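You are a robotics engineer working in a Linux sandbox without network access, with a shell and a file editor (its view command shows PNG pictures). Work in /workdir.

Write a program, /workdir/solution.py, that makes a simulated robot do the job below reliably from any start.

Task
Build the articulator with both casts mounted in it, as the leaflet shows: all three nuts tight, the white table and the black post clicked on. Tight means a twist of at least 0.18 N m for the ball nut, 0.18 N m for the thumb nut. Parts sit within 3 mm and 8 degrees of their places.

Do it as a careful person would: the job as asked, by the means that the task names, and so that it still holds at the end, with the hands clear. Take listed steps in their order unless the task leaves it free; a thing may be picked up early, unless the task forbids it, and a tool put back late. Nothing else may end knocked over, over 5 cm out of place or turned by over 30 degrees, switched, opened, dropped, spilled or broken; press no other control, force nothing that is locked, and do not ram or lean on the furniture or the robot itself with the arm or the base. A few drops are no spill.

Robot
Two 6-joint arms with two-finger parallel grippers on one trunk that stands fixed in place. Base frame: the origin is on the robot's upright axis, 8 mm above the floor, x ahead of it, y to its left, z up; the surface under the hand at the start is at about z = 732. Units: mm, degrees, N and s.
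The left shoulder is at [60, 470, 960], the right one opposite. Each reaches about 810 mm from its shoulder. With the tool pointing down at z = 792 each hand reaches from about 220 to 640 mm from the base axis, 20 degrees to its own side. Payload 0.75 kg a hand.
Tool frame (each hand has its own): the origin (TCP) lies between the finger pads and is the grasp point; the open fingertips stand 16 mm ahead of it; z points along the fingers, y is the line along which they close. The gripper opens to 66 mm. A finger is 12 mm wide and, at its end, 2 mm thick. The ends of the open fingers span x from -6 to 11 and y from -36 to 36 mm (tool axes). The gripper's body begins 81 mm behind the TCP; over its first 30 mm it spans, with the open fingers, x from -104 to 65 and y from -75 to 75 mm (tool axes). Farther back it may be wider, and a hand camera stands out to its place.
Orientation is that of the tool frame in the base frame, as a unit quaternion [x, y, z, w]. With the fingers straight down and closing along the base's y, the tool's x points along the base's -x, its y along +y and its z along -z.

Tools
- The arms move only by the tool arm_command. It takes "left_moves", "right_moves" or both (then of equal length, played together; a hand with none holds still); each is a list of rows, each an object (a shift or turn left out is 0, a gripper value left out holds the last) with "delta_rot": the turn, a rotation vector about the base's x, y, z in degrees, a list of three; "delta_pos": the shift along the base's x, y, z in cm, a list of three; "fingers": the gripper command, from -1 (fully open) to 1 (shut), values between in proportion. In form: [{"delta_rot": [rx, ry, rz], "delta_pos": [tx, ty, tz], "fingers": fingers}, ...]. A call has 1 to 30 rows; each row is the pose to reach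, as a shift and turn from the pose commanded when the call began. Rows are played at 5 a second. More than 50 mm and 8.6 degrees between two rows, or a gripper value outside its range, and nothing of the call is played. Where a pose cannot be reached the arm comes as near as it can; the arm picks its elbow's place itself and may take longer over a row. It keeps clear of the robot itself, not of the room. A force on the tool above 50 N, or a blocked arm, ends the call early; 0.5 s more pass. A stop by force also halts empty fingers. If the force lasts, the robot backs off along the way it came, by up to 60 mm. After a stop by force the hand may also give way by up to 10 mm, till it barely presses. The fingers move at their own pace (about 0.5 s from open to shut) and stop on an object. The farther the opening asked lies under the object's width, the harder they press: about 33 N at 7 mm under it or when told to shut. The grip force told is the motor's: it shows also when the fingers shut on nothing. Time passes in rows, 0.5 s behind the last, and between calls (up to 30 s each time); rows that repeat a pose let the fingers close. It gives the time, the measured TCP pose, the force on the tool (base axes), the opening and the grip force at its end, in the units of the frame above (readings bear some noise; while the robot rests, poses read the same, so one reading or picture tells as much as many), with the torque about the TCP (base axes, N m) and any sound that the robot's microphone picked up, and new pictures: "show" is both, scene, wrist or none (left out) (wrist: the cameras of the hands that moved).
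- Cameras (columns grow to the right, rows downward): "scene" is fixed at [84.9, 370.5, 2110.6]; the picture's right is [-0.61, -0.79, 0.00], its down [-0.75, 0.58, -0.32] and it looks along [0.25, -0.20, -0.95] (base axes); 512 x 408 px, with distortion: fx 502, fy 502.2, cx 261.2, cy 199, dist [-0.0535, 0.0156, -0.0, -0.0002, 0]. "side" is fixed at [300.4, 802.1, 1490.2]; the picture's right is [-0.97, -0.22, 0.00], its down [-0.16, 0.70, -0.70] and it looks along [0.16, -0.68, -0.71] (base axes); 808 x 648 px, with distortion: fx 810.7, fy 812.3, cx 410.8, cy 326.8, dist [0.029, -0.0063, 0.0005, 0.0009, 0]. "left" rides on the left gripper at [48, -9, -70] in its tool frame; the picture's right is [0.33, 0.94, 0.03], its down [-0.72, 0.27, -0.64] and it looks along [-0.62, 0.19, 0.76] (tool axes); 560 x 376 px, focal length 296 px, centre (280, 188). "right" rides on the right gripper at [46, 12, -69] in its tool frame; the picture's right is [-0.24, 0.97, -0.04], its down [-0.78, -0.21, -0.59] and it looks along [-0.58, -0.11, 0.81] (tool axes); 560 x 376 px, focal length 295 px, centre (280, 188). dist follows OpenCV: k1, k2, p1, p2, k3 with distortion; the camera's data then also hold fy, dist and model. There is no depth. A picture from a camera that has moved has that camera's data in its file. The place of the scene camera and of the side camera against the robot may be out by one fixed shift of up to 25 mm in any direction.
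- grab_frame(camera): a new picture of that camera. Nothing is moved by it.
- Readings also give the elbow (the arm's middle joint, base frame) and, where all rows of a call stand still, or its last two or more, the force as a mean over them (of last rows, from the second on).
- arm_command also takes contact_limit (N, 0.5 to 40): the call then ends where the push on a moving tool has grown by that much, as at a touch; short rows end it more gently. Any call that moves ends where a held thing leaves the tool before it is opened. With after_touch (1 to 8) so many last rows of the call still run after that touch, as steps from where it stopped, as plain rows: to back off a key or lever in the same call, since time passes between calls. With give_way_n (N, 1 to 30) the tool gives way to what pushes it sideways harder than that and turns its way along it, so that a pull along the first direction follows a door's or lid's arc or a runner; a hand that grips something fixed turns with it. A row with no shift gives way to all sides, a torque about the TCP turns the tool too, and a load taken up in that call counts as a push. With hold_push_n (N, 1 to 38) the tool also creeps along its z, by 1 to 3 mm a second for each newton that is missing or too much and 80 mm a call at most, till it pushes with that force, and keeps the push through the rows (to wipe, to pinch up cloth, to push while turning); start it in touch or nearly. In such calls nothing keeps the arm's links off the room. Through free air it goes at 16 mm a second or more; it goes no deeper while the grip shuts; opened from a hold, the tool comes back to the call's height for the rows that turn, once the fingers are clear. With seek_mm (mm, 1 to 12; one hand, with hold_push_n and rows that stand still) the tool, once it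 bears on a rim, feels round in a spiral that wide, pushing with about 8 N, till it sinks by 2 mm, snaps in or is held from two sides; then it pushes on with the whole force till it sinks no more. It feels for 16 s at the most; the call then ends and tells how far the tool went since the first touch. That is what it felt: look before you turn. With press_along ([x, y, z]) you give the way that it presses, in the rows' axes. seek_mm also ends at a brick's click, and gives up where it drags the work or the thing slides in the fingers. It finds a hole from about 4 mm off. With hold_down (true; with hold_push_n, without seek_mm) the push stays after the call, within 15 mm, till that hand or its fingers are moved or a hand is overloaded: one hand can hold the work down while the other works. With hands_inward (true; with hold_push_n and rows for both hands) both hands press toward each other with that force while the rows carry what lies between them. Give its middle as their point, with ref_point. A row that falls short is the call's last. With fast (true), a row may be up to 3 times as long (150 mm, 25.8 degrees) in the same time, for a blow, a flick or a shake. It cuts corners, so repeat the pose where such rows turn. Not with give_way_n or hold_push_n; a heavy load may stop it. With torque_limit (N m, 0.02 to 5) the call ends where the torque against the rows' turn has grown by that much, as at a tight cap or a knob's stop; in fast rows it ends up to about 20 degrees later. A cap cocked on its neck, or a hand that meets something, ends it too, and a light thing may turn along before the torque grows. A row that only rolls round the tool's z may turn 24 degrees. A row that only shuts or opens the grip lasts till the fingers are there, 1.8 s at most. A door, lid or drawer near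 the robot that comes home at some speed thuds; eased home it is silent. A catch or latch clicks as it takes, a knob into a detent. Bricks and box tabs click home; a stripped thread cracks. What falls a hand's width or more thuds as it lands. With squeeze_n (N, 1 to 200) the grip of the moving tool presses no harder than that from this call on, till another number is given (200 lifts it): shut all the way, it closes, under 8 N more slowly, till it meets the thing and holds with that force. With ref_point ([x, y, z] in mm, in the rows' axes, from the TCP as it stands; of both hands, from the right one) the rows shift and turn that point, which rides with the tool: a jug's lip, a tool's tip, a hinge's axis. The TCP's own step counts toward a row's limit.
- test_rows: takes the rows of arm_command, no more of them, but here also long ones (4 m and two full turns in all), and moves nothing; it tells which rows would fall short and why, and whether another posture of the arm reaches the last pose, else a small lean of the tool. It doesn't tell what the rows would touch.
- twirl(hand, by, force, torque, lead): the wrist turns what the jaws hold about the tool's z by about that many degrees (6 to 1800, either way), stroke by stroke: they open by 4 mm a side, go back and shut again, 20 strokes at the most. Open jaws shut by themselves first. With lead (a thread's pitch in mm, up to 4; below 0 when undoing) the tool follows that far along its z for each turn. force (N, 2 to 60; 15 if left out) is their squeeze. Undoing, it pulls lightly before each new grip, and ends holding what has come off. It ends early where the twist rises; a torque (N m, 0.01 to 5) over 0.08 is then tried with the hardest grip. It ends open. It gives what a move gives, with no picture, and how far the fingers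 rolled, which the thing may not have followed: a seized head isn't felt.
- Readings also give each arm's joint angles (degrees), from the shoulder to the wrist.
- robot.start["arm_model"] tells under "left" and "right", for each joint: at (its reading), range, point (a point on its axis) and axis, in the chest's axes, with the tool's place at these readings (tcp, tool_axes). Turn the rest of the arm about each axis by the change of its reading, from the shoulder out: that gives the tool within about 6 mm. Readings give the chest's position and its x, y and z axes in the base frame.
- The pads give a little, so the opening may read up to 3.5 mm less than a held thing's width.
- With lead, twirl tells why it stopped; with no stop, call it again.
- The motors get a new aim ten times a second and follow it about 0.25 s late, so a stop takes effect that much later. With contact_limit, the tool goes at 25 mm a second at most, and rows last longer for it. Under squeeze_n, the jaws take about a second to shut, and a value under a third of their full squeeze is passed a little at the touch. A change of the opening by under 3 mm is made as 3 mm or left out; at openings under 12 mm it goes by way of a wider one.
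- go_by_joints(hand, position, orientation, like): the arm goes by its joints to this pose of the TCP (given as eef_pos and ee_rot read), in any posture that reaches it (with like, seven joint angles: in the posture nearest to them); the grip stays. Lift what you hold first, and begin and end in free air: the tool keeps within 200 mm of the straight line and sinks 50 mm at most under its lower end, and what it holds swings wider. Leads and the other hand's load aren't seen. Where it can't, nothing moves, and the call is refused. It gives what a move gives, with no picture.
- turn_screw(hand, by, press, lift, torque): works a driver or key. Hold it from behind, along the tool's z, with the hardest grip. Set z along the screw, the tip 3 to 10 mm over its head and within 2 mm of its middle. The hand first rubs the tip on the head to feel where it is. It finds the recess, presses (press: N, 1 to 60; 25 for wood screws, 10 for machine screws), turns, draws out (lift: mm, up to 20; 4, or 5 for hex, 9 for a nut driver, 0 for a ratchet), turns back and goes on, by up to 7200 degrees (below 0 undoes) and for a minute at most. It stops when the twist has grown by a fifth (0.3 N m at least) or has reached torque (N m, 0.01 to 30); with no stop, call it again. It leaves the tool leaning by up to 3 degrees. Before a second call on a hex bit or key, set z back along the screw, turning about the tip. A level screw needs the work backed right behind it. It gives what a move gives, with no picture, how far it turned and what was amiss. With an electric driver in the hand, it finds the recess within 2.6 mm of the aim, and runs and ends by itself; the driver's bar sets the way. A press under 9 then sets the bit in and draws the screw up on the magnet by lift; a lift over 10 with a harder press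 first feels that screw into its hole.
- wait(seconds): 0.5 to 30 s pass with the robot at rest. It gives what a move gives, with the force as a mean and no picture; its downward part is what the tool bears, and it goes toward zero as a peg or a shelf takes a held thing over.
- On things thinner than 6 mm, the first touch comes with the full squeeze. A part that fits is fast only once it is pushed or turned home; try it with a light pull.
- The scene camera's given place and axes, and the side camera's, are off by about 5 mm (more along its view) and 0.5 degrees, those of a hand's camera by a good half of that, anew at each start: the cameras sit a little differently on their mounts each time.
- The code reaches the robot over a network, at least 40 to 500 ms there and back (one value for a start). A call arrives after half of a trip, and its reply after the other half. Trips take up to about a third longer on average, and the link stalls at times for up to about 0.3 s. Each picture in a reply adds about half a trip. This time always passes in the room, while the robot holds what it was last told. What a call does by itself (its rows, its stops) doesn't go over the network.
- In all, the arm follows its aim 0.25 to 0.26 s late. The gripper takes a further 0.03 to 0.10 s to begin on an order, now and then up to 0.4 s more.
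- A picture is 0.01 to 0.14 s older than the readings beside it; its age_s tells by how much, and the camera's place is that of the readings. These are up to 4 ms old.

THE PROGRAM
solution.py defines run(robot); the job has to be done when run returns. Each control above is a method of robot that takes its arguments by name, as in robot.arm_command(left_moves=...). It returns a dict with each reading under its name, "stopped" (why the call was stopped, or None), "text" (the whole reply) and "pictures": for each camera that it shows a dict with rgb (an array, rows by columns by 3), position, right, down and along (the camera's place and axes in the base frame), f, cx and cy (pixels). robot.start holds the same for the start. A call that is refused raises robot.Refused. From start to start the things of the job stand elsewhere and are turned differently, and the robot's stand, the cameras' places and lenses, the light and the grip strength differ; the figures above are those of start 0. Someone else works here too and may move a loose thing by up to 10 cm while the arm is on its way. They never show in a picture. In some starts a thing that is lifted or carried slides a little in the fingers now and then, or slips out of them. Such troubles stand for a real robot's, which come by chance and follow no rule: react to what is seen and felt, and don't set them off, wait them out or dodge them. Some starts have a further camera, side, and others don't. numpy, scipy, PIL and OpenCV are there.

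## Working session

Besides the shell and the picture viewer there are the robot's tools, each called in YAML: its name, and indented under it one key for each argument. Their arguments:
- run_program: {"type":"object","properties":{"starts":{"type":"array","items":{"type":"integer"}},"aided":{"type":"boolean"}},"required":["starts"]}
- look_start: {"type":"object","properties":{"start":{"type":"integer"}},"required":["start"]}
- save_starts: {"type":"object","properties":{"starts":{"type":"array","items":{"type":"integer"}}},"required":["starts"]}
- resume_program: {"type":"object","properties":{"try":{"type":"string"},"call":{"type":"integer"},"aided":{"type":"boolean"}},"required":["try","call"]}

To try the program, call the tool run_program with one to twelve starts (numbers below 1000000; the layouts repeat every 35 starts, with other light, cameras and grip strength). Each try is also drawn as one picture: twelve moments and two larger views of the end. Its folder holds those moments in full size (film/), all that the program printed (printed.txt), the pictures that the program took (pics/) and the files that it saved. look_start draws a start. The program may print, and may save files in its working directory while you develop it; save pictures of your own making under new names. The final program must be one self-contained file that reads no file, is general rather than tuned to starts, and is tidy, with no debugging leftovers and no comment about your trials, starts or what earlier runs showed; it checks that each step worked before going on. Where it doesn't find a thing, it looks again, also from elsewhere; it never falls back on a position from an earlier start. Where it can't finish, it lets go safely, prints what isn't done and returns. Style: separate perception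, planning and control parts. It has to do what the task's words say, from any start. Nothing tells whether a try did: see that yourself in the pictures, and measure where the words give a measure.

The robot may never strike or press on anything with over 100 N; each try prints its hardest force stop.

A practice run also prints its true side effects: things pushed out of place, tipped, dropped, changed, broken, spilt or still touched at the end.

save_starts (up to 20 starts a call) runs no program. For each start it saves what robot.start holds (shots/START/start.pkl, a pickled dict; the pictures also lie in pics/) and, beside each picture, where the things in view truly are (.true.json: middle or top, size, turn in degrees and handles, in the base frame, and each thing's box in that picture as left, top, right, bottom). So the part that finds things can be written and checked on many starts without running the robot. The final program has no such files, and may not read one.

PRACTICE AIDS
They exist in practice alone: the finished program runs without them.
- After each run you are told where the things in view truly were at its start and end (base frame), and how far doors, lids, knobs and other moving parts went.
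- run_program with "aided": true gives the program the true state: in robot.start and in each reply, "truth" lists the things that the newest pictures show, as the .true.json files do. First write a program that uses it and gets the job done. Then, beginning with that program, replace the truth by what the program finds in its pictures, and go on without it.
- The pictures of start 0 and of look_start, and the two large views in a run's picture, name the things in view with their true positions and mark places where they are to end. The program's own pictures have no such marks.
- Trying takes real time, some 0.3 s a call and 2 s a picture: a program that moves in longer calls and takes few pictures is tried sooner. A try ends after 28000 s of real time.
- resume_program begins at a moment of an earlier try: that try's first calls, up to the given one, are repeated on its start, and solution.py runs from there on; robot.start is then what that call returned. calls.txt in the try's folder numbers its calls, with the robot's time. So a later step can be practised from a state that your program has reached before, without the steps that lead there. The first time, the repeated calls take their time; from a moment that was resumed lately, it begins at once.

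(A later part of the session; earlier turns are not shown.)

```bash
cd /workdir && grep -n "DUMP\|TROUBLE" runs/043_start145/log.txt | cut -c1-150 | tail -22; N=$(grep "DUMP == red plate" runs/043_start145/log.txt | head -1 | awk '{print $1}'); ./lg 3_start145 $N 720 settle | head -120
```

```text
19:  47 DUMP == column t 199.3 real 605
31:  57   TROUBLE the left arm was stopped: stopped in row 5 (left hand): the held thing left the tool; the commanded pose is now the measured one
35:  64 DUMP == column t 233.2 real 626
59:  91 DUMP == column t 318.4 real 684
80: 109 DUMP == cross bar t 355.8 real 716
103: 130 DUMP == ball nut t 399.4 real 755
202: 265 DUMP == ball nut t 683.3 real 1202
279: 385 DUMP == black plate t 968.5 real 1571
299: 403 DUMP == white table t 1014.4 real 1604
321: 420 DUMP == yellow cast t 1050.5 real 1633
347: 450 DUMP == wax bite t 1121.6 real 1701
367: 471 DUMP == blue cast t 1164.0 real 1736
375: 479  TROUBLE the right arm was stopped: stopped in row 6 (right hand): the held thing left the tool; the commanded pose is now the measured one
377: 484 DUMP == blue cast t 1188.7 real 1752
402: 511 DUMP == red plate t 1287.4 real 1831
440: 554 TROUBLE the red plate does not sit right
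442: 554 DUMP == red plate t 1394.3 real 2018
490: 611 TROUBLE the red plate does not sit right
492: 611 DUMP == red plate t 1555.8 real 2317
545: 683  TROUBLE the red plate does not go in
554: 697 DUMP == red plate t 1765.9 real 2668
605: 764  TROUBLE the red plate does not go in
 511 look frame 0.56 bel (328.5 17.1 790.7) y-16 t0 | d (-1.5 1.9 0.3) y-16 t0
 511 look blue cast 0.24 bel (328.6 19.1 826.4) y-16 t0.6 | d (-2.6 1.9 0.6) y-17 t0 inframe (-1.5 -0.2 63.9) loc (-0.3 0 63)
 511 DUMP == red plate t 1287.4 real 1831
 511 pick right red plate lean -8 tilt 0 q [ 1. 22. 127. 0. 39. -2.]
 512 look red plate 0.54 bel (349.1 -468.4 754.6) y164 t0 | d (0.9 2.4 0.4) y-82 t0
 513 look red plate 0.54 bel (349 -468.4 754.6) y164 t0 | d (1 2.4 0.4) y-82 t0
 516 shut 53 F(8.1 1.2 -0.8) T08 w51.9 tip(347.7 -468.7 743.3)
 517 burden 0 
 517 look red plate 0.19 bel (350.4 -468.1 785) y165 t0.2 | d (0.6 2.1 1) y-82 t0
 517 insert
 517 hover
 519 look red plate 0.21 bel (328.2 20.9 898.9) y-17 t0.3 | d (-2.2 2.1 1.1) y98 t1
 519 look frame 0.76 bel (328.5 17.1 790.7) y-16 t0 | d (-1.5 1.9 0.3) y-16 t0
 520 look red plate 0.18 bel (327.8 18.8 870.4) y-17 t0.2 | d (-2.8 2.2 1.6) y98 t1
 520 look frame 0.41 bel (328.5 17.1 790.7) y-16 t0 | d (-1.5 1.9 0.3) y-16 t0
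 527 wiggle F(2 4.5 13) T0 w51.9 tip(330.4 21.5 850)
 528 wiggled F(-6.8 -12.2 2.9) T0.04 w51.9 tip(330.2 18.2 849.9)
 530 lower False (3.5 6.3 16.4) lean -9 tilt -1 F(-1.7 -2.9 -4.6) T0.01 w51.9 tip(332.8 25.4 861.1)
 531 look red plate 0.17 bel (330 21.5 868.2) y-16 t3 | d (-2 1.5 0.8) y98 t4
 531 look frame 0.57 bel (328.6 16.9 790.7) y-16 t0 | d (-1.6 2.1 0.3) y-16 t0
 538 wiggle F(2.3 6.9 13.2) T06 w51.9 tip(331.4 21.3 849.4)
 539 wiggled F(-6.5 -13.3 2.2) T0.07 w51.9 tip(329.3 17.4 849.9)
 541 lower False (1.1 2.3 11.4) lean -12 tilt -1 F(0 -0.2 -6.1) T0.02 w51.9 tip(330.8 21.2 855.8)
 542 look red plate 0.16 bel (331.4 19.1 871.5) y-16 t0.2 | d (-2.4 1.9 1.5) y98 t1
 542 look frame 0.28 bel (328.4 16.9 790.7) y-16 t0 | d (-1.4 2.1 0.3) y-16 t0
 544 wiggle F(5 8.3 13) T06 w52 tip(334 22.5 848.2)
 545 wiggled F(-5.6 -12.5 1.8) T0.07 w51.9 tip(333.5 17.2 847.4)
 546 lower True (1.3 2 3) lean -12 tilt -1 F(5.7 12.2 8.9) T04 w51.9 tip(332.8 20.8 847.3)
 546 let_go
 549 look frame 0.26 bel (328.6 16.9 790.7) y-16 t0 | d (-1.6 2.1 0.3) y-16 t0
 549 look red plate 0.22 bel (333.6 21.3 858.2) y-16 t8.2 | d (-1.6 2.7 2.8) y98 t12 inframe (3.4 4.2 104.7) loc (1.5 4 101.8)
 552 look frame 0.93 bel (329.5 18 790.7) y-16 t0 | d (-2.5 1 0.3) y-16 t0
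 552 look red plate 0.13 bel (332.2 21.8 856.7) y-17 t0.3 | d (-0.2 2.2 4.3) y98 t12 inframe (3.4 4.2 104.8) loc (1.4 2.5 100.2)
 554 look frame 0.83 bel (328.8 17.1 790.7) y-16 t0 | d (-1.8 1.9 0.3) y-16 t0
 554 look red plate 0.27 bel (332.2 21.7 857) y-17 t0.6 | d (-0.2 2.3 4) y98 t12 inframe (3.4 4.2 104.7) loc (2 3.3 100.5)
 554 TROUBLE the red plate does not sit right
 554 recover
 554 DUMP == red plate t 1394.3 real 2018
 554 pick left red plate lean 0 tilt -1 q [-59. 40. 67. 1. 74. -27.]
 555 look red plate 08 bel (332.2 21.7 857) y-17 t0.6 | d (-0.2 2.3 4) y98 t12 inframe (3.4 4.2 104.7) loc (2 3.3 100.5)
 555 search
 559 suspects (335 4.6 110) (350 -79.4 6)
 563 found 0.63 bel (332.8 21.6 858.2) y-19 t2.7 | d (-0.8 2.4 2.8) y98 t12
 564 look red plate -0.12 bel (332.8 21.6 858.2) y-19 t2.7 | d (-0.8 2.4 2.8) y98 t12
 565 look red plate -0.13 bel (332.8 21.6 858.2) y-19 t2.7 | d (-0.8 2.4 2.8) y98 t12
 567 shut 53 F(3.2 -2.9 4.7) T02 w52.2 tip(333.3 21.8 847)
 568 burden 0.2 
 568 look red plate 0.16 bel (333.6 23.9 888.2) y-23 t11.6 | d (-2.6 2.1 1.8) y98 t12
 568 insert
 568 hover
 569 look red plate 0.13 bel (328.1 19.8 898.9) y-16 t0.2 | d (-2.1 1.2 1.1) y104 t0
 569 look frame 0.38 bel (328.7 17 790.7) y-16 t0 | d (-1.7 2 0.3) y-16 t0
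 570 look red plate 0.17 bel (327.3 17.3 870.6) y-16 t0.4 | d (-2.3 0.7 0.4) y104 t0
 570 look frame 0.30 bel (328.8 17.1 790.7) y-16 t0 | d (-1.8 1.9 0.3) y-16 t0
 577 wiggle F(0.4 -1.2 11.7) T0.03 w52.2 tip(331.8 18.2 848.8)
 578 wiggled F(6.6 -15.5 0.7) T0.04 w52.2 tip(331.5 18.5 848.7)
 580 lower False (2.9 -0.1 8.8) lean 7 tilt 10 F(-0.6 1.3 -5.8) T04 w52.2 tip(332.7 18.6 852.1)
 581 look red plate 0.15 bel (329.2 18.6 868.1) y-16 t1.9 | d (-2.2 1.4 0.9) y104 t3
 581 look frame 0.32 bel (329.9 16 790.9) y-17 t0 | d (-2.9 3 0.1) y-16 t0
 585 wiggle F(0.8 -2.2 15.3) T0.11 w52.2 tip(333.1 17.2 848.9)
 586 wiggled F(6 -14.7 1.6) T0.05 w52.2 tip(332.4 16 849)
 588 lower False (2.3 -2.2 10.2) lean 10 tilt 10 F(0.2 0.9 -6.7) T05 w52.2 tip(333.2 15.2 853.7)
 589 look red plate 0.15 bel (328.6 17.2 870.6) y-17 t0.7 | d (-2.6 1.8 1.4) y102 t1
 589 look frame 0.32 bel (330.2 15.8 790.9) y-17 t0 | d (-3.2 3.2 0.1) y-16 t0
 596 wiggle F(-2.3 2.1 13.1) T0.08 w52.2 tip(330.6 16.8 848.8)
 597 wiggled F(4.8 -14 1.2) T0.1 w52.2 tip(330.5 16.9 848.8)
 599 lower False (1.8 -3.8 12.8) lean 10 tilt 10 F(-0.9 1.6 -6.2) T06 w52.2 tip(331.5 14.2 856.3)
 600 look red plate 0.14 bel (332.7 15.9 872.3) y-18 t0.6 | d (-2.7 1.1 0.7) y102 t1
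 600 look frame 0.34 bel (330.2 15.9 791) y-17 t0 | d (-3.2 3.1 0) y-16 t0
 603 wiggle F(3.2 -3.5 10.6) T0.04 w52.2 tip(336.1 15.2 847.4)
 604 wiggled F(3.5 -9 -1.3) T0.07 w52.2 tip(334.3 15.5 847)
 605 lower True (2.5 -1.8 2.9) lean 10 tilt 10 F(3.3 -7.8 13.3) T0.03 w52.2 tip(335.8 14.2 846.3)
 605 let_go
 608 look frame 0.42 bel (328.8 16.7 791) y-16 t0 | d (-1.8 2.3 0) y-16 t0
 608 look red plate -0.17 bel (328.7 18 856.2) y-16 t0 | d (7.3 -5 3.8) y107 t14 inframe (10.1 -5.1 103.7) loc (-0.5 -0.7 99.4)
 609 look frame 0.70 bel (329.6 16.3 791) y-17 t0 | d (-2.6 2.7 0) y-16 t0
 609 look red plate 0.16 bel (335.4 11.8 857.5) y-24 t6.9 | d (0.6 1.2 2.5) y107 t14 inframe (10.1 -5.1 103.7) loc (8.4 -4.1 100.7)
 611 look frame 0.48 bel (329.7 16.2 791) y-17 t0 | d (-2.7 2.8 0) y-16 t0
 611 look red plate 0.21 bel (337.6 11.7 856.9) y-20 t5.3 | d (-1.6 1.3 3.1) y107 t14 inframe (10.1 -5.1 103.7) loc (7.5 -4.1 100.1)
 611 TROUBLE the red plate does not sit right
 611 recover
 611 DUMP == red plate t 1555.8 real 2317
 611 pick left red plate lean -4 tilt -3 q [-57. 46. 57. -3. 82. -22.]
 612 look red plate 06 bel (337.6 11.7 856.9) y-20 t5.3 | d (-1.6 1.3 3.1) y107 t14 inframe (10.1 -5.1 103.7) loc (7.5 -4.1 100.1)
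 612 search
 616 suspects (338 -14.3 88) (341 -80.3 6)
 620 found 0.92 bel (338 11.4 858.7) y-19 t12.5 | d (-2 1.6 1.3) y107 t14
 621 look red plate 0.47 bel (338 11.4 858.9) y-18 t12.7 | d (-2 1.6 1.1) y107 t14
 622 look red plate 0.44 bel (338.1 11.4 859.1) y-19 t13 | d (-2.1 1.6 0.9) y107 t14
 625 shut 53 F(14.7 -20.5 0.8) T03 w51.8 tip(335.5 12.3 847.1)
 626 burden 1.1 
 626 look red plate 0.24 bel (338 11.8 886.4) y-19 t13.4 | d (-2 1.2 1.6) y107 t13
 626 insert
 626 hover
 627 look red plate 0.24 bel (330.8 17.8 898.6) y-17 t0.3 | d (-1.8 1.2 1.4) y109 t0
 627 look frame 0.26 bel (329.6 16.3 791) y-17 t0 | d (-2.6 2.7 0) y-16 t0
 628 look red plate 0.23 bel (329.6 15 872.2) y-17 t0.5 | d (-2.6 2 0.8) y109 t0
 628 look frame 0.24 bel (329.6 16.2 790.9) y-17 t0 | d (-2.6 2.8 0.1) y-16 t0
 635 wiggle F(0.8 0.8 17.3) T03 w51.8 tip(332.3 16.8 848.8)
 636 wiggled F(0.3 -1.4 0.1) T0.02 w51.8 tip(333.4 12.2 852)
 638 lower False (3.7 -4.7 12.5) lean 2 tilt 0 F(-0.1 0.6 -5.8) T0.01 w51.8 tip(333.4 12.9 856.2)
 639 look red plate 0.21 bel (329.2 17.7 870.7) y-17 t7.2 | d (-2.2 1.3 1.3) y109 t7
 639 look frame 0.28 bel (328.5 16.3 791) y-17 t0 | d (-1.5 2.7 0) y-16 t0
 645 wiggle F(2.2 -1.8 13.7) T0.03 w51.8 tip(332.2 15.4 848.5)
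 646 wiggled F(7.2 -13.6 0.3) T0.01 w51.8 tip(331.9 16.4 848.2)
 648 lower False (5.2 -3.2 13.8) lean 9 tilt 1 F(1 1.4 -7.5) T01 w51.8 tip(334.4 14.1 857.1)
 649 look red plate 0.14 bel (327.8 18 873.1) y-16 t5.9 | d (-1.8 1 0.9) y110 t7
 649 look frame 0.20 bel (328.8 16 791) y-16 t0 | d (-1.8 3 0) y-16 t0
 651 wiggle F(1.4 -0.7 17.1) T0.05 w51.8 tip(331.1 14.6 848.7)
 652 wiggled F(5.6 -11.8 1.3) T0.04 w51.8 tip(330.5 16 848.9)
 654 lower False (4.2 -3.4 15.5) lean 15 tilt 0 F(-0.8 0.1 -6.7) T07 w51.8 tip(332.5 14.4 858.7)
 655 look red plate 0.11 bel (330.5 15.6 873.3) y-16 t0.2 | d (-1.5 1.4 0.7) y110 t1
 655 look frame 0.25 bel (329.1 15.8 791) y-17 t0 | d (-2.1 3.2 0) y-16 t0
 660 wiggle F(1.3 -2.5 19.1) T0.08 w51.8 tip(334.4 12.9 849)
 661 wiggled F(6.4 -12.6 2.1) T0.05 w51.8 tip(332.7 12.6 849)
 663 lower False (3.8 -7 12) lean 15 tilt 0 F(-0.3 0 -7.6) T0.01 w51.8 tip(335.8 8.4 855.2)
 664 look red plate 0.13 bel (330.2 18.2 868.8) y-16 t1 | d (-2.2 1.8 1.2) y110 t2
 664 look frame 0.28 bel (329.4 15.7 791) y-17 t0 | d (-2.4 3.3 0) y-16 t0
 669 wiggle F(-1.1 1.7 9.1) T0 w51.8 tip(332.5 18 848.7)
 670 wiggled F(5.7 -12.1 1.3) T0.08 w51.7 tip(332 18 848.4)
```

```bash
cd /workdir && N=$(grep "DUMP == ball nut" runs/043_start150/log.txt | sed -n 2p | awk '{print $1}'); ./lg 3_start150 $N 9999 settle | head -40; grep -n "WORK_AREA" src/*.py
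```

```text
 231 look frame 0.61 bel (327.6 -23.1 793.6) y72 t0 | d (-6.6 0.1 -1.6) y73 t0
 231 look ball nut 0.38 bel (260.2 -55.6 846.8) y72 t0.1 | d (-6.2 -0.4 -1.8) y-78 t0 inframe (-52.9 54.5 91.6) loc (-53.6 54.1 91)
 231 DUMP == ball nut t 599.3 real 1047
 231 pick left ball nut lean 22 tilt 0 q [-26. 63. 45. -3. 52. 6.]
 234 look ball nut -0.35 bel (645.2 171.2 758.8) y-0 t0 | d (67.8 36.8 -1.8) y-159 t0
 234 search
 238 suspects (718.2 205.2 6) (682.2 217.2 50) (643.2 181.2 88)
 242 found 0 bel (645.2 171.2 758.8) y-0 t0 | d (67.8 36.8 -1.8) y-159 t0
 242 tour
 265 suspects (716 207 6) (683 225 50) (650 243 110)
 271 found 0 bel (645.2 171.2 758.8) y-0 t0 | d (67.8 36.8 -1.8) y-159 t0
 271 TROUBLE the ball nut is nowhere to be seen
 271 recover
 271 DUMP == ball nut t 752.7 real 1134
 271 search
 274 suspects (718.2 205.2 6) (682.2 217.2 50) (643.2 181.2 88)
 278 found 0 bel (645.2 171.2 758.8) y-0 t0 | d (67.8 36.8 -1.8) y-159 t0
 278 tour
 301 suspects (716 207 6) (683 225 50) (644 180 88)
 307 found 0 bel (645.2 171.2 758.8) y-0 t0 | d (67.8 36.8 -1.8) y-159 t0
 307 TROUBLE the ball nut is nowhere to be seen
 307 recover
 307 DUMP == ball nut t 887.7 real 1222
 307 search
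 310 suspects (718.2 205.2 6) (682.2 217.2 50) (643.2 181.2 88)
 314 found 0 bel (645.2 171.2 758.8) y-0 t0 | d (67.8 36.8 -1.8) y-159 t0
 314 tour
 337 suspects (716 207 6) (677 225 68) (644 243 110)
 342 found 0 bel (645.2 171.2 758.8) y-0 t0 | d (67.8 36.8 -1.8) y-159 t0
 342 TROUBLE the ball nut is nowhere to be seen
 342 recover
 342 DUMP == ball nut t 1022.8 real 1312
 342 search
 345 suspects (718.2 205.2 6) (682.2 217.2 50) (643.2 181.2 88)
 349 found 0 bel (645.2 171.2 758.8) y-0 t0 | d (67.8 36.8 -1.8) y-159 t0
 349 tour
 372 suspects (716 207 6) (680 225 68) (647 243 110)
 378 found 0 bel (645.2 171.2 758.8) y-0 t0 | d (67.8 36.8 -1.8) y-159 t0
 378 TROUBLE the ball nut is nowhere to be seen
 378 recover
src/6_find.py:3:WORK_AREA = np.array([[170.0, -600.0], [790.0, 570.0]])
src/6_find.py:125:                  for group in self.propose(kind, batch, WORK_AREA, rot_y(90 * (kind is POST)),
src/6_find.py:267:        self.spots = level_grid(WORK_AREA, self.STEP)
src/6_find.py:310:        return (points[..., 1::-1] - WORK_AREA[0, ::-1]) / self.STEP
src/9_skills.py:111:        shots = self.glances(spot, self.FAR) if spot[0] > WORK_AREA[0, 0] else []
src/9_skills.py:112:        if shots and self.hunt(part, shots, np.clip(spot[:2] + [[-170], [170]], *WORK_AREA)):
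src/9_skills.py:114:        if not self.hunt(part, shots + self.tour(self.world.random.uniform(-15, 15)), WORK_AREA):
```

```bash
cd /workdir && cat src/6_find.py
```

```text
WORK_AREA = np.array([[170.0, -600.0], [790.0, 570.0]])
RACK_HEIGHT = 15.5
RACKED = {WAX: (2.0, 0.5), CROSS_BAR: (1.0, 0.5), ARM: (3.0, 3.0)}  # with the doubt of their height and tilt on a rack


def level_grid(area, step):
    return np.stack(np.meshgrid(*[np.arange(*ends, step) for ends in area.T], [0.0], indexing="ij"), axis=-1)[:, :, 0]


def resting(shape, rotation, spot, scale):
    """The place of a shape that is turned so and rests with its middle over a spot."""
    turned = scale * shape.corners @ rotation.T
    return pose(rotation, spot - (*(scale * rotation @ shape.centre)[:2], turned[:, 2].min() * (rotation[2, 2] < 0.99)))


class Finder:
    """Finds parts whose place is not known: colours propose places, and edges confirm one of them."""

    def __init__(self, world):
        self.world, self.bench = world, None

    def open_pixels(self, shot):
        """Where a shot shows neither a finger nor a known part, nor what lies beside the mapped bench."""
        world, hand = self.world, self.world.recall(shot)
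        back = invert(hand.camera.place())
        mask = cv2.dilate(sum(shot.view.silhouette(*screen[:2]) for screen in hand.finger_screens()), np.ones((9, 9)))
        for part in world.parts:
            if part.kind is not STAND:
                mask |= shot.view.silhouette(part.shape, back @ world.sized(part.place()))
        if self.bench:
            mask |= 1 - self.bench.outline_in(shot.view, back)
        return np.float32(cv2.dilate(mask, np.ones((5, 5))) == 0)

    def tint_map(self, shots, tints, points, expected=0.5):
        """How much more than expected points (bench axes) show these tints in the shots; 0 where they are unseen."""
        votes, weights = 0.0, 0.3
        for shot in shots:
            hand = self.world.recall(shot)
            seen = cv2.transform(np.float32(points), (invert(hand.camera.place()) @ self.world.bench.place())[:3])
            pixels = shot.view.project(seen)
            tint, shown = cv2.split(shot.view.read(cv2.merge([shot.view.tint(tints, hand.bench_colour),
                                                              self.open_pixels(shot)]), pixels))
            shown = shown * shot.view.contains(pixels) * (seen[..., 2] > 20) / (0.5 + (seen[..., 2] / 500) ** 2)
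            votes, weights = votes + shown * (tint - expected), weights + shown
        return np.float32(votes / weights)

    def learn_bench_colour(self, shots):
        for side, hand in self.world.hands.items():
            points = carry(self.world.bench.place(), level_grid(np.array([[300, -500], [600, 500]]), 10.0))
            samples = []
            for shot in (shot for shot in shots if shot.side == side):
                pixels = shot.view.project(carry(invert(self.world.recall(shot).camera.place()), points))
                shown = shot.view.contains(pixels) & (shot.view.read(self.open_pixels(shot), pixels) > 0.9)
                samples.append(shot.view.read(shot.view.image, pixels)[shown])
            hand.bench_colour = np.median(colour_of(np.vstack(samples)), axis=0)

    def support(self, points):
        """The height of the stand's plate at the points that lie over it, else 0."""
        stand = self.world.part(STAND)
        if not stand.parent:
            return np.zeros(points.shape[:-1])
        corner = stand.shape.solids[0].corners.max(0)
        return corner[2] * np.all(np.abs(carry(invert(stand.local), points)[..., :2]) < corner[:2], axis=-1)

    def propose(self, kind, shots, area, posture, height):
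        """The likeliest places (bench axes) for a part in this posture, in groups that differ by yaw alone."""
        patch, tints = kind.look(posture)
        scale, step = self.world.scale, np.clip(patch.radius / 12, 1.5, 4.0)
        rest = self.world.sized(resting(kind.shape, posture, np.zeros(3), scale))
        solids = [carry(rest, solid.corners) for solid in patch.solids]
        widest = max(solids, key=lambda corners: np.ptp(corners[:, 0]) * np.ptp(corners[:, 1]))
        spots = level_grid(area, step)
        spots[..., 2] = self.support(spots) if height is None else height
        tints = self.tint_map(shots, tints, spots + UP * (widest[:, 2].max() - 0.3 * np.ptp(widest[:, 2])))
        half = int(scale * patch.radius / step) + 5
        period = max(kind.period, 1) if abs(posture[2, 2]) > 0.99 else 360
        yaws = np.arange(0, period, 10 if kind.shape.radius > 60 else 15)
        scores = [contrast_map(tints, [(corners @ rot_z(yaw).T)[:, 1::-1] / step for corners in solids], half, 3)
                  for yaw in yaws]
        best, groups = np.max(scores, axis=0), []
        while len(groups) < 4 and best.max() > 0.12:
            cell = np.unravel_index(best.argmax(), best.shape)
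            groups.append([resting(kind.shape, rot_z(yaw) @ posture, spots[cell], scale)
                           for yaw, score in zip(yaws, scores) if score[cell] > best[cell] - 0.1])
            nearby = np.linalg.norm(spots - spots[cell], axis=-1) < 0.4 * kind.shape.radius
            best[nearby | (best < 0.5 * best[cell])] = 0
        return groups

    def choose(self, part, guesses, shots, enough=0.25, odds=lambda: 1.0):
        """Believes that one of the guesses which the shots bear out best, if they bear out any.

        A guess is a place in the bench's axes, and by how much its height and its tilt may be off."""
        world, belief = self.world, self.world.belief
        before, riders = belief.snapshot(), [rider for rider in world.riders(part) if rider.kind.period]
        best = enough, before
        for place, (rise, tilt) in guesses:
            level = pose(place[:3, :3].T, world.scale * part.shape.centre * (1, 1, place[2, 2] < 0.99))
            size = 1.5 + part.shape.radius / 40
            deviations = spread((size, size, 0.05 + rise), (tilt, tilt, max(tilt, 5.0)))
            belief.restart(part, world.bench, place, deviations, level)
            evidence = 0.0
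            for shot in sorted(shots, key=lambda shot: -self.outlook(shot, part)):
                evidence += world.see(shot, part, 0.15 if riders else 0.4, 0.15)
                evidence += sum(world.see(shot, rider) for rider in riders)
            evidence /= 1 + tilt / 60
            if evidence > best[0] and evidence * odds() > best[0]:
                best = evidence * odds(), belief.snapshot()
            belief.restore(before)
        belief.restore(best[1])
        return best[0] * (best[1] is not before)

    def outlook(self, shot, part):
        """The share of a part's corners that lie in a shot, clear of the fingers."""
        hand = self.world.hands[shot.side]
        camera = forward(shot.side, shot.joints + hand.arm.errors[:6]) @ hand.camera.local
        corners = carry(invert(camera) @ part.place(), part.shape.corners[::4])
        return np.mean(shot.view.contains(shot.view.project(corners), 10) & ~hidden(corners, hand.finger_screens()))

    def find(self, part, shots):
        """Looks all over the bench for a part that lies as the kit is laid out."""
        kind, batches = part.kind, [shots] if self.world.parts else [[shot] for shot in shots]
        places = [place for batch in batches
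                  for group in self.propose(kind, batch, WORK_AREA, rot_y(90 * (kind is POST)),
                                            RACK_HEIGHT if kind in RACKED else None)[:4 if batch is shots else 1]
                  for place in group]
        self.choose(part, product(places, [RACKED.get(kind, (0, 0))]), shots)

    def find_pin(self, shots):
        """Looks for the pin at both ends of its stand, which also settles which way round that stands."""
        pin, stand = self.world.part(PIN), self.world.part(STAND)
        holder, turned = shift(*stand.shape.solids[1].centre[:2], 8.4), stand.local @ pose(rot_z(180))
        self.choose(pin, product([stand.local @ holder, turned @ holder], [(1.0, 1.0)]), shots, -1.0)
        if pin.known and np.linalg.norm((pin.local - turned @ holder)[:3, 3]) < 30:
            self.world.belief.restart(stand, self.world.bench, turned, spread(1.0, 1.0))

    def find_kit(self, shots):
        for part in self.world.kit:
            if not part.known and part.kind is not PIN:
                self.find(part, shots)
            elif not part.known and self.world.part(STAND).known:
                self.find_pin(shots)

    def find_frame(self, shots, area):
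        """Looks for the frame, also by way of the uppermost part on it that is not round."""
        frame = self.world.part(FRAME)
        places = sum(self.propose(FRAME, shots, area, np.eye(3), 0.0), [])
        riders = [rider for rider in self.world.riders(frame) if rider.kind.period]
        if riders:
            top = max(riders, key=lambda rider: rider.local[2, 3])
            back = invert(pose(rot_z(heading(top.local[:3, 0])), top.local[:3, 3]))
            tops = sum(self.propose(top.kind, shots, area, np.eye(3), top.local[2, 3])[:2], [])
            places += [place @ twin @ back for place in tops for twin in twins(top.kind)]
        return self.choose(frame, product(places, [(0, 0)]), shots)

    def suspects(self, kind, shots, area):
        """Points over the bench where something unknown of a part's size and colours shows, the likeliest first."""
        heights = np.array([6.0, 14, 24, 36, 50, 68, 88, 110, 135])
        spots, blur = level_grid(area, 3.0) + heights[:, None, None, None] * UP, 0.12 * kind.shape.girth
        layers = np.split(self.tint_map(shots, kind.any_look[1], np.vstack(spots), 0.05), len(heights))
        scores = [cv2.GaussianBlur(layer, (0, 0), blur) - cv2.GaussianBlur(layer, (0, 0), 3 * blur) for layer in layers]
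        scores, found = np.array(scores) * (1 - spots[..., 2] / 400), []
        while len(found) < 3 and scores.max() > 0.04:
            found.append(spots[np.unravel_index(scores.argmax(), scores.shape)])
            scores[np.linalg.norm((spots - found[-1])[..., :2], axis=-1) < 20 + kind.shape.radius] = 0
        if kind in (COLUMN, PIN):  # while they stand, only their tops show well
            groups = self.propose(kind, shots, area, np.eye(3), None)[:2]
            found[1:1] = [carry(group[0], kind.shape.centre) for group in groups]
        return found

    def postures(self, kind, count, slant):
        """Random postures in which a part lies on a face of its hull, or slants off one."""
        random, hull = self.world.random, ConvexHull(kind.shape.corners)
        a, b, c = np.moveaxis(hull.points[hull.simplices], 1, 0)
        areas = np.linalg.norm(np.cross(b - a, c - a), axis=1)
        ups = -hull.equations[random.choice(len(areas), count, p=areas / areas.sum()), :3]
        ups[::8] = UP
        ups = unit(ups + slant * random.normal(size=ups.shape))
        if kind in (COLUMN, CROSS_BAR, WAX):  # alike at top and bottom
            ups[:, 2] = np.abs(ups[:, 2])
        aheads = unit(np.cross(random.normal(size=ups.shape), ups))
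        return np.stack([aheads, np.cross(ups, aheads), ups], axis=1)

    def coverage(self, shot, kind, spot, rotations, centres):
        """How much more of a part's colours lies inside its silhouette than around it, by rotation and centre."""
        hand, view, (shape, tints) = self.world.recall(shot), shot.view, kind.any_look
        back = invert(hand.camera.place()) @ self.world.bench.place()
        cell = min(shape.radius / 14, shape.girth / 7)
        half = int(1.3 * shape.radius / cell) + 3
        middle, zoom = view.project(carry(back, spot)), carry(back, spot)[2] / view.focal / cell
        tint = (view.tint(tints, hand.bench_colour) - 0.3) * self.open_pixels(shot)
        tint = cv2.GaussianBlur(tint, (0, 0), 0.4 / zoom)
        tint = cv2.warpAffine(tint, np.column_stack([zoom * np.eye(2), 2 * half - zoom * middle]), (4 * half, 4 * half))
        scores = []
        for rotation, points in zip(rotations, centres):
            bodies = [spot + self.world.scale * (solid.corners - shape.centre) @ rotation.T for solid in shape.solids]
            outlines = [zoom * (view.project(carry(back, corners)) - middle) for corners in bodies]
            matches = contrast_map(tint, outlines, half, 2)
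            scores.append(view.read(matches, zoom * (view.project(carry(back, points[None])) - middle) + 2 * half)[0])
        return np.array(scores)

    def tumbles(self, kind, shots, spot, flat):
        """The best guesses at a part near a spot (bench axes), flat on the bench or else leaning on something."""
        shape, scale = kind.shape, self.world.scale
        rotations = self.postures(kind, (1200 if kind.period else 600) // (1 + flat), 0.0 if flat else 0.35)
        reach = 8 + 0.9 * shape.radius - 0.4 * shape.girth
        grid = level_grid(spot[:2] + [[-reach], [reach]], shape.girth / 8).reshape(-1, 3)
        rests = [resting(shape, rotation, np.zeros(3), scale) for rotation in rotations]
        lowest = np.array([carry(rest, scale * shape.centre)[2:] for rest in rests])
        heights = lowest + self.support(spot) if flat else np.maximum(lowest, spot[2] - 20) + (0, 7, 15, 24)
        centres = np.float32(grid + heights[..., None, None] * UP).reshape(len(rotations), -1, 3)
        scores = sum(self.coverage(shot, kind, spot, rotations, centres) for shot in shots)
        best, guesses, doubt = scores.max(axis=1), [], (0.7, 0.7) if flat else (4.0, 9.0)
        while len(guesses) < 16 and best.max() > max(0.0, 0.5 * scores.max()):
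            rotation, centre = rotations[best.argmax()], centres[best.argmax(), scores[best.argmax()].argmax()]
            guesses.append((pose(rotation, centre - scale * rotation @ shape.centre), doubt))
            best[np.sum(rotations * rotation, axis=1)[:, 0 if kind.period else 2:].min(axis=1) > 0.94] = 0
        return guesses

    def gleam(self, shot, part):
        """How much brighter than its body the upper arm is where its hinge caps should show."""
        hand = self.world.recall(shot)
        place = self.world.sized(invert(hand.camera.place()) @ part.place())
        points = carry(place, np.vstack([HINGE_CAPS, HINGE_CAPS * (0.65, 1, 0.9)]))
        pixels = shot.view.project(points)
        shown = (shot.view.contains(pixels) & ~hidden(points, hand.finger_screens())).reshape(2, -1).all(axis=0)
        caps, body = colour_of(shot.view.read(shot.view.image, pixels.reshape(2, -1, 2)))[..., 0]
        return (caps - body)[shown].sum()

    def plausibility(self, part, shots):
        """A factor that drops if a part is not upright, sinks into the bench, or leaves edges within it unexplained."""
        world, unexplained = self.world, []
        for shot in shots:
            hand = world.recall(shot)
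            place = invert(hand.camera.place()) @ part.place()
            edges = np.linalg.norm(shot.view.grain, axis=2) ** 2 * shot.view.silhouette(part.shape, world.sized(place))
            drawn = np.zeros(edges.shape, np.uint8)
            drawn[tuple(np.rint(Contour(shot.view, part.shape, place, world.scale).pixels).astype(int).T[::-1])] = 1
            unexplained.append(edges[cv2.dilate(drawn, disc(4)) == 0].sum() / (edges.sum() + 1))
        if part.kind is ARM and upright(part.local) and sum(self.gleam(shot, part) for shot in shots) < 0:
            return 0.3
        sunk = -carry(world.sized(part.local), part.shape.corners)[:, 2].min()
        odds = np.interp(sunk, (2, 6), (1, 0.6)) * (1 if part.local[2, 2] > 0.98 else 0.92)
        return odds * (1 - 0.7 * np.median(unexplained))

    def find_tumbled(self, part, shots, spot):
        """Looks for a part in any posture in close shots of a spot, and where it was last."""
        guesses = self.tumbles(part.kind, shots, spot, True) + self.tumbles(part.kind, shots, spot, False)
        area = spot[:2] + np.multiply([[-1], [1]], max(45, part.shape.radius))
        for height in (None, RACK_HEIGHT) if part.kind in RACKED else (None,):
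            groups = self.propose(part.kind, shots, area, np.eye(3), height)
            guesses += [(place, (2.0, 0.7)) for group in groups[:2] for place in group[:6]]
        guesses.append((invert(self.world.bench.place()) @ part.place(), (2.0, 3.0)))
        return self.choose(part, guesses, shots, 0.15, lambda: self.plausibility(part, shots))


class BenchMap:
    """Where the bench is bare, and what stands on it or near it besides the parts."""

    STEP = 2.5
    GROOVES = [oblong(12, -45, 45, 0) + (x, 0, 0) for x in (-19, 19)]  # between the rails that bear the cross bar
    ROBOT = [block(212, 900, 700, 855, -25), *[drum(95, 855, 1010, x, y, 12) for x, y, _ in SHOULDER.values()]]

    def __init__(self, finder, shots):
        self.world = finder.world
        self.spots = level_grid(WORK_AREA, self.STEP)
        bare = np.uint8(finder.tint_map(shots, ("bench", "shade"), self.spots) > 0.02)
        racks = np.uint8(finder.tint_map(shots, ("teal",), self.spots + 10 * UP) > 0.02)
        paper = finder.tint_map(shots, ("white", "steel", "floor"), self.spots)
        perched = [part for part in self.world.parts if part.kind in RACKED]
        standing = self.footprints({part: part.place() for part in self.world.parts if part not in perched})
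        covered = self.footprints({part: part.place() for part in perched})
        racks = cv2.morphologyEx(racks & ~cv2.dilate(standing, disc(3)), cv2.MORPH_OPEN, disc(1))
        racks = cv2.morphologyEx(racks | covered, cv2.MORPH_CLOSE, disc(3))
        known = cv2.dilate(standing | racks, disc(4))
        leaflets = self.find_leaflet(bare | known, np.where(known, -0.5, paper))
        self.solids = self.ROBOT + leaflets
        self.bare = cv2.morphologyEx(bare | cv2.dilate(standing, disc(2)), cv2.MORPH_CLOSE, disc(4)) & ~racks
        self.ground = cv2.erode(cv2.morphologyEx(self.bare | racks, cv2.MORPH_CLOSE, disc(20)), disc(2))
        tall = (1 - cv2.morphologyEx(self.bare | racks, cv2.MORPH_CLOSE, disc(6))) * (self.spots[..., 0] > 520)
        for leaflet in leaflets:
            tall &= ~cv2.dilate(self.draw([leaflet.corners]), disc(4))
        tall = np.minimum(15 * tall + 2 * self.STEP * cv2.distanceTransform(tall, cv2.DIST_L2, 3), 160)
        bars = [part.place() for part in perched if part.kind is CROSS_BAR]
        grooves = self.draw(carry(bar, groove) for bar in bars for groove in self.GROOVES)
        self.heights = np.maximum(np.float32(racks * (RACK_HEIGHT - 9.0 * grooves)), tall)
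        self.broad_heights = cv2.dilate(self.heights, disc(7))

    def find_leaflet(self, bare, paper):
        """The wedge under the leaflet, which leans back from a long straight edge of paper on the bench."""
        foot = self.spots[2:-2][(paper[4:] > 0.05) & (bare[:-4] > 0)]
        foot = foot[(np.abs(foot[:, 0] - 620) < 140) & (np.abs(foot[:, 1]) < 380)]
        bins = np.arange(300.0, 900.0, 2.0)
        votes = [(counts.max(), yaw, bins[counts.argmax()] + 1) for yaw in np.arange(-30, 30, 0.5)
                 for counts in [np.convolve(np.histogram(foot @ rot_z(yaw)[:, 0], bins)[0], np.ones(3), "same")]]
        count, yaw, distance = max(votes)
        if count < 40:
            return []
        points = self.spots @ rot_z(yaw)
        strip = np.abs(points[..., 0] - distance - 9) < 6
        order = np.argsort(points[strip][:, 1])
        along, total = points[strip][order, 1], np.cumsum(1 - 2.0 * bare[strip][order] * (paper[strip][order] < 0.05))
        middle = np.searchsorted(along, np.median([y for x, y, _ in foot @ rot_z(yaw) if abs(x - distance) < 4]))
        ends = along[total[:middle + 1].argmin()], along[middle + total[middle:].argmax()]
        corners = [(distance + back, y, z) for y in ends for back, z in ((0, 0), (150, 0), (150, 275))]
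        return [Solid(carry(self.world.bench.place() @ pose(rot_z(yaw)), np.array(corners)))]

    def cells(self, points):
        return (points[..., 1::-1] - WORK_AREA[0, ::-1]) / self.STEP

    def read(self, layer, points):
        cells = np.clip(np.rint(self.cells(points)), 0, np.array(layer.shape[::-1]) - 1).astype(int)
        return layer[cells[..., 1], cells[..., 0]]

    def draw(self, bodies):
        mask = np.zeros(self.spots.shape[:2], np.uint8)
        for corners in bodies:
            fill(mask, self.cells(corners))
        return mask

    def outline_in(self, view, back):
        """The pixels of a view that show the bench or what lies on it. `back` is the base in the camera's axes."""
        square = np.array([(x, y, 0.0) for x in (300, 500) for y in (-100, 100)])
        seen = carry(back @ self.world.bench.place(), square)
        pixels = view.focal * seen[:, :2] / seen[:, 2:] + view.centre
        mask = cv2.warpPerspective(self.ground, cv2.findHomography(self.cells(square), pixels)[0], tuple(view.size))
        return mask & ~view.silhouette(self, back)

    def footprints(self, layout):
        return self.draw(carry(self.world.sized(place), solid.corners)
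                         for part, place in layout.items() for solid in part.shape.solids)

    def room(self, layout):
        """For each spot, how far the bare bench reaches around it."""
        free = cv2.copyMakeBorder((self.bare & ~self.footprints(layout))[1:-1, 1:-1], 1, 1, 1, 1, cv2.BORDER_CONSTANT)
        return self.STEP * cv2.distanceTransform(free, cv2.DIST_L2, 5)
```

```bash
cd /workdir && cat dev/vw.py; ls dev; ls runs/043_start145/o05[0-5]*; ./lg 3_start145 471 511 settle
```

```text
from tf import *
from mfit import overlay
ims=[];lab=[]
for a in sys.argv[1:]:
    if 'start' in a: r=sorted(glob.glob(f'/workdir/runs/*{a}'))[-1]; continue
    n,i=(a+':*').split(':')[:2]
    W,raw,idx,T=pickle.load(open(sorted(glob.glob(f'{r}/w{int(n):04d}_{i}.pkl'))[-1],'rb')); sh=Shot(raw[0],View(raw[1]),*raw[2:]); p=W.kit[idx]; e=W.watch(sh,p); h=W.recall(sh)
    c=Contour(sh.view,p.shape,W.belief.relation(h.camera,p)[0],W.scale,W.screens(h,p)); N=int(common.os.environ.get('N',360))
    if not len(c.pixels): continue
    g,cl=c.measure(1.2); ag=cl/(1+(g/.8)**2)**2; lo,hi=c.pixels.min(0),c.pixels.max(0); k=N/((hi-lo).max()+16); o=N/2-k*(lo+hi)/2
    im=cv2.warpAffine((255*(raw[1]['rgb']/255.)**.7).astype(np.uint8),np.array([[k,0,o[0]],[0,k,o[1]]]),(N,N),flags=cv2.INTER_CUBIC)
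    for u,q in zip((c.pixels*k+o).round().astype(int),ag): im[u[1]:u[1]+2,u[0]:u[0]+2]=(0,255,0) if q>.45 else (255,0,255)
    ims.append(im); lab.append(f'{n} {e:.2f}')
save(grid(ims,min(4,len(ims)),1,lab),'a.png')
__pycache__
aims.py
arm0.py
ba.npy
ba.py
bar.py
bar2.py
cal.py
cal2.py
cls.py
cmdfit.py
col.pkl
col.py
common.py
cover.py
crops.py
ctl.py
drops.py
dv.py
e_screw.py
e_tight.py
ed.py
exp.py
fing.pkl
fing.py
fing2.py
fix.py
fric.py
fric2.py
fric3.py
hx.py
inh.py
inh2.py
ins.py
kin.py
leaf.py
lint.py
log.txt
maps.py
mem.py
mfit.py
mock.py
nut2.py
nutlow.py
off.py
ov.pkl
ov.py
pin1.py
pin2.py
pin3.py
qual.py
qual2.py
reach.py
recs.pkl
recs.py
rect.py
refit.py
sfm.py
show.py
sol.py
sol_035.py
sol_037.py
sol_042.py
sol_old.py
spins.py
stats.py
stub.py
sv.py
t1.py
t2.py
t3.py
tb.py
tc.py
tf.py
tg.py
tm.py
tp.py
tq.py
trace.py
ts.py
ts2.py
tv.py
vw.py
w0.pkl
w1.pkl
w20.pkl
runs/043_start145/o0501_blue.jpg
runs/043_start145/o0503_blue.jpg
runs/043_start145/o0503_frame.jpg
runs/043_start145/o0504_blue.jpg
runs/043_start145/o0504_frame.jpg
runs/043_start145/o0511_blue.jpg
runs/043_start145/o0511_frame.jpg
runs/043_start145/o0512_red.jpg
runs/043_start145/o0513_red.jpg
runs/043_start145/o0517_red.jpg
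runs/043_start145/o0519_frame.jpg
runs/043_start145/o0519_red.jpg
runs/043_start145/o0520_frame.jpg
runs/043_start145/o0520_red.jpg
runs/043_start145/o0531_frame.jpg
runs/043_start145/o0531_red.jpg
runs/043_start145/o0542_frame.jpg
runs/043_start145/o0542_red.jpg
runs/043_start145/o0549_frame.jpg
runs/043_start145/o0549_red.jpg
runs/043_start145/o0552_frame.jpg
runs/043_start145/o0552_red.jpg
runs/043_start145/o0554_frame.jpg
runs/043_start145/o0554_red.jpg
runs/043_start145/o0555_red.jpg
 471 look frame 1.17 bel (328.3 16.9 790.8) y-16 t0 | d (-1.3 2.1 0.2) y-16 t0
 471 look wax bite 0.35 bel (328.8 18.8 802.4) y-16 t0.2 | d (-1.8 2.2 1.6) y-16 t0 inframe (-0.5 -0.6 58.1) loc (-0.1 -0.5 56.3)
 471 DUMP == blue cast t 1164 real 1736
 471 pick right blue cast lean -8 tilt 0 q [ 10. 11. 145. -3. 32. -13.]
 473 look blue cast 0.42 bel (264.3 -443.4 762.2) y24 t0 | d (0.7 1.4 -0.2) y23 t0
 474 look blue cast 0.41 bel (264.3 -443.3 762.2) y24 t0 | d (0.7 1.3 -0.2) y23 t0
 478 shut 48.3 F(3.7 -0.3 4.6) T02 w47.3 tip(264 -442.6 755.7)
 479 !! stopped in row 6 (right hand): the held thing left the tool; the commanded pose is now the measured one 
 479 TROUBLE the right arm was stopped: stopped in row 6 (right hand): the held thing left the tool; the commanded pose is now the measured one
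 479 recover
 484 DUMP == blue cast t 1188.7 real 1752
 484 search
 489 suspects (251 -444 6)
 493 found 1.26 bel (252 -448.3 762.7) y5 t0.2 | d (1 1.3 -0.7) y5 t0
 495 look frame 1.16 bel (328.5 16.9 790.8) y-16 t0 | d (-1.5 2.1 0.2) y-16 t0
 495 look wax bite 0.32 bel (329 18.8 802.5) y-16 t0.4 | d (-2 2.2 1.5) y-16 t0 inframe (-0.5 -0.6 58.1) loc (-0.1 -0.5 56.3)
 495 pick right blue cast lean -8 tilt -0 q [ 7. 10. 147. 1. 31. -1.]
 497 look blue cast 0.42 bel (252 -448.3 762.6) y5 t0.2 | d (1 1.3 -0.6) y5 t0
 498 look blue cast 0.37 bel (252 -448.3 762.6) y5 t0.3 | d (1 1.3 -0.6) y5 t0
 500 shut 48.3 F(5.4 1.5 13.1) T0.01 w47.2 tip(251.8 -447.6 755.1)
 501 burden 0 
 501 look blue cast 0.11 bel (249.8 -448.2 792.2) y5 t0.4 | d (0.2 2.2 -0.2) y5 t0
 501 insert
 501 hover
 503 look blue cast 0.15 bel (329.2 18.1 863.6) y-16 t1.5 | d (-2.2 1.9 0.4) y-16 t0
 503 look frame 0.04 bel (328.6 17 790.7) y-16 t0 | d (-1.6 2 0.3) y-16 t0
 504 look blue cast 0.14 bel (330.7 17.4 837.5) y-16 t0.3 | d (-1.7 1.6 0.5) y-17 t1
 504 look frame 0.21 bel (328.5 17.1 790.7) y-16 t0 | d (-1.5 1.9 0.3) y-16 t0
 508 lower True (-0.8 -0.2 -1.2) lean -9 tilt 1 F(-1.7 -3.4 5) T0.06 w47.2 tip(328 19 818.4)
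 508 let_go
 511 look frame 0.56 bel (328.5 17.1 790.7) y-16 t0 | d (-1.5 1.9 0.3) y-16 t0
 511 look blue cast 0.24 bel (328.6 19.1 826.4) y-16 t0.6 | d (-2.6 1.9 0.6) y-17 t0 inframe (-1.5 -0.2 63.9) loc (-0.3 0 63)
 511 DUMP == red plate t 1287.4 real 1831
 511 pick right red plate lean -8 tilt 0 q [ 1. 22. 127. 0. 39. -2.]
```

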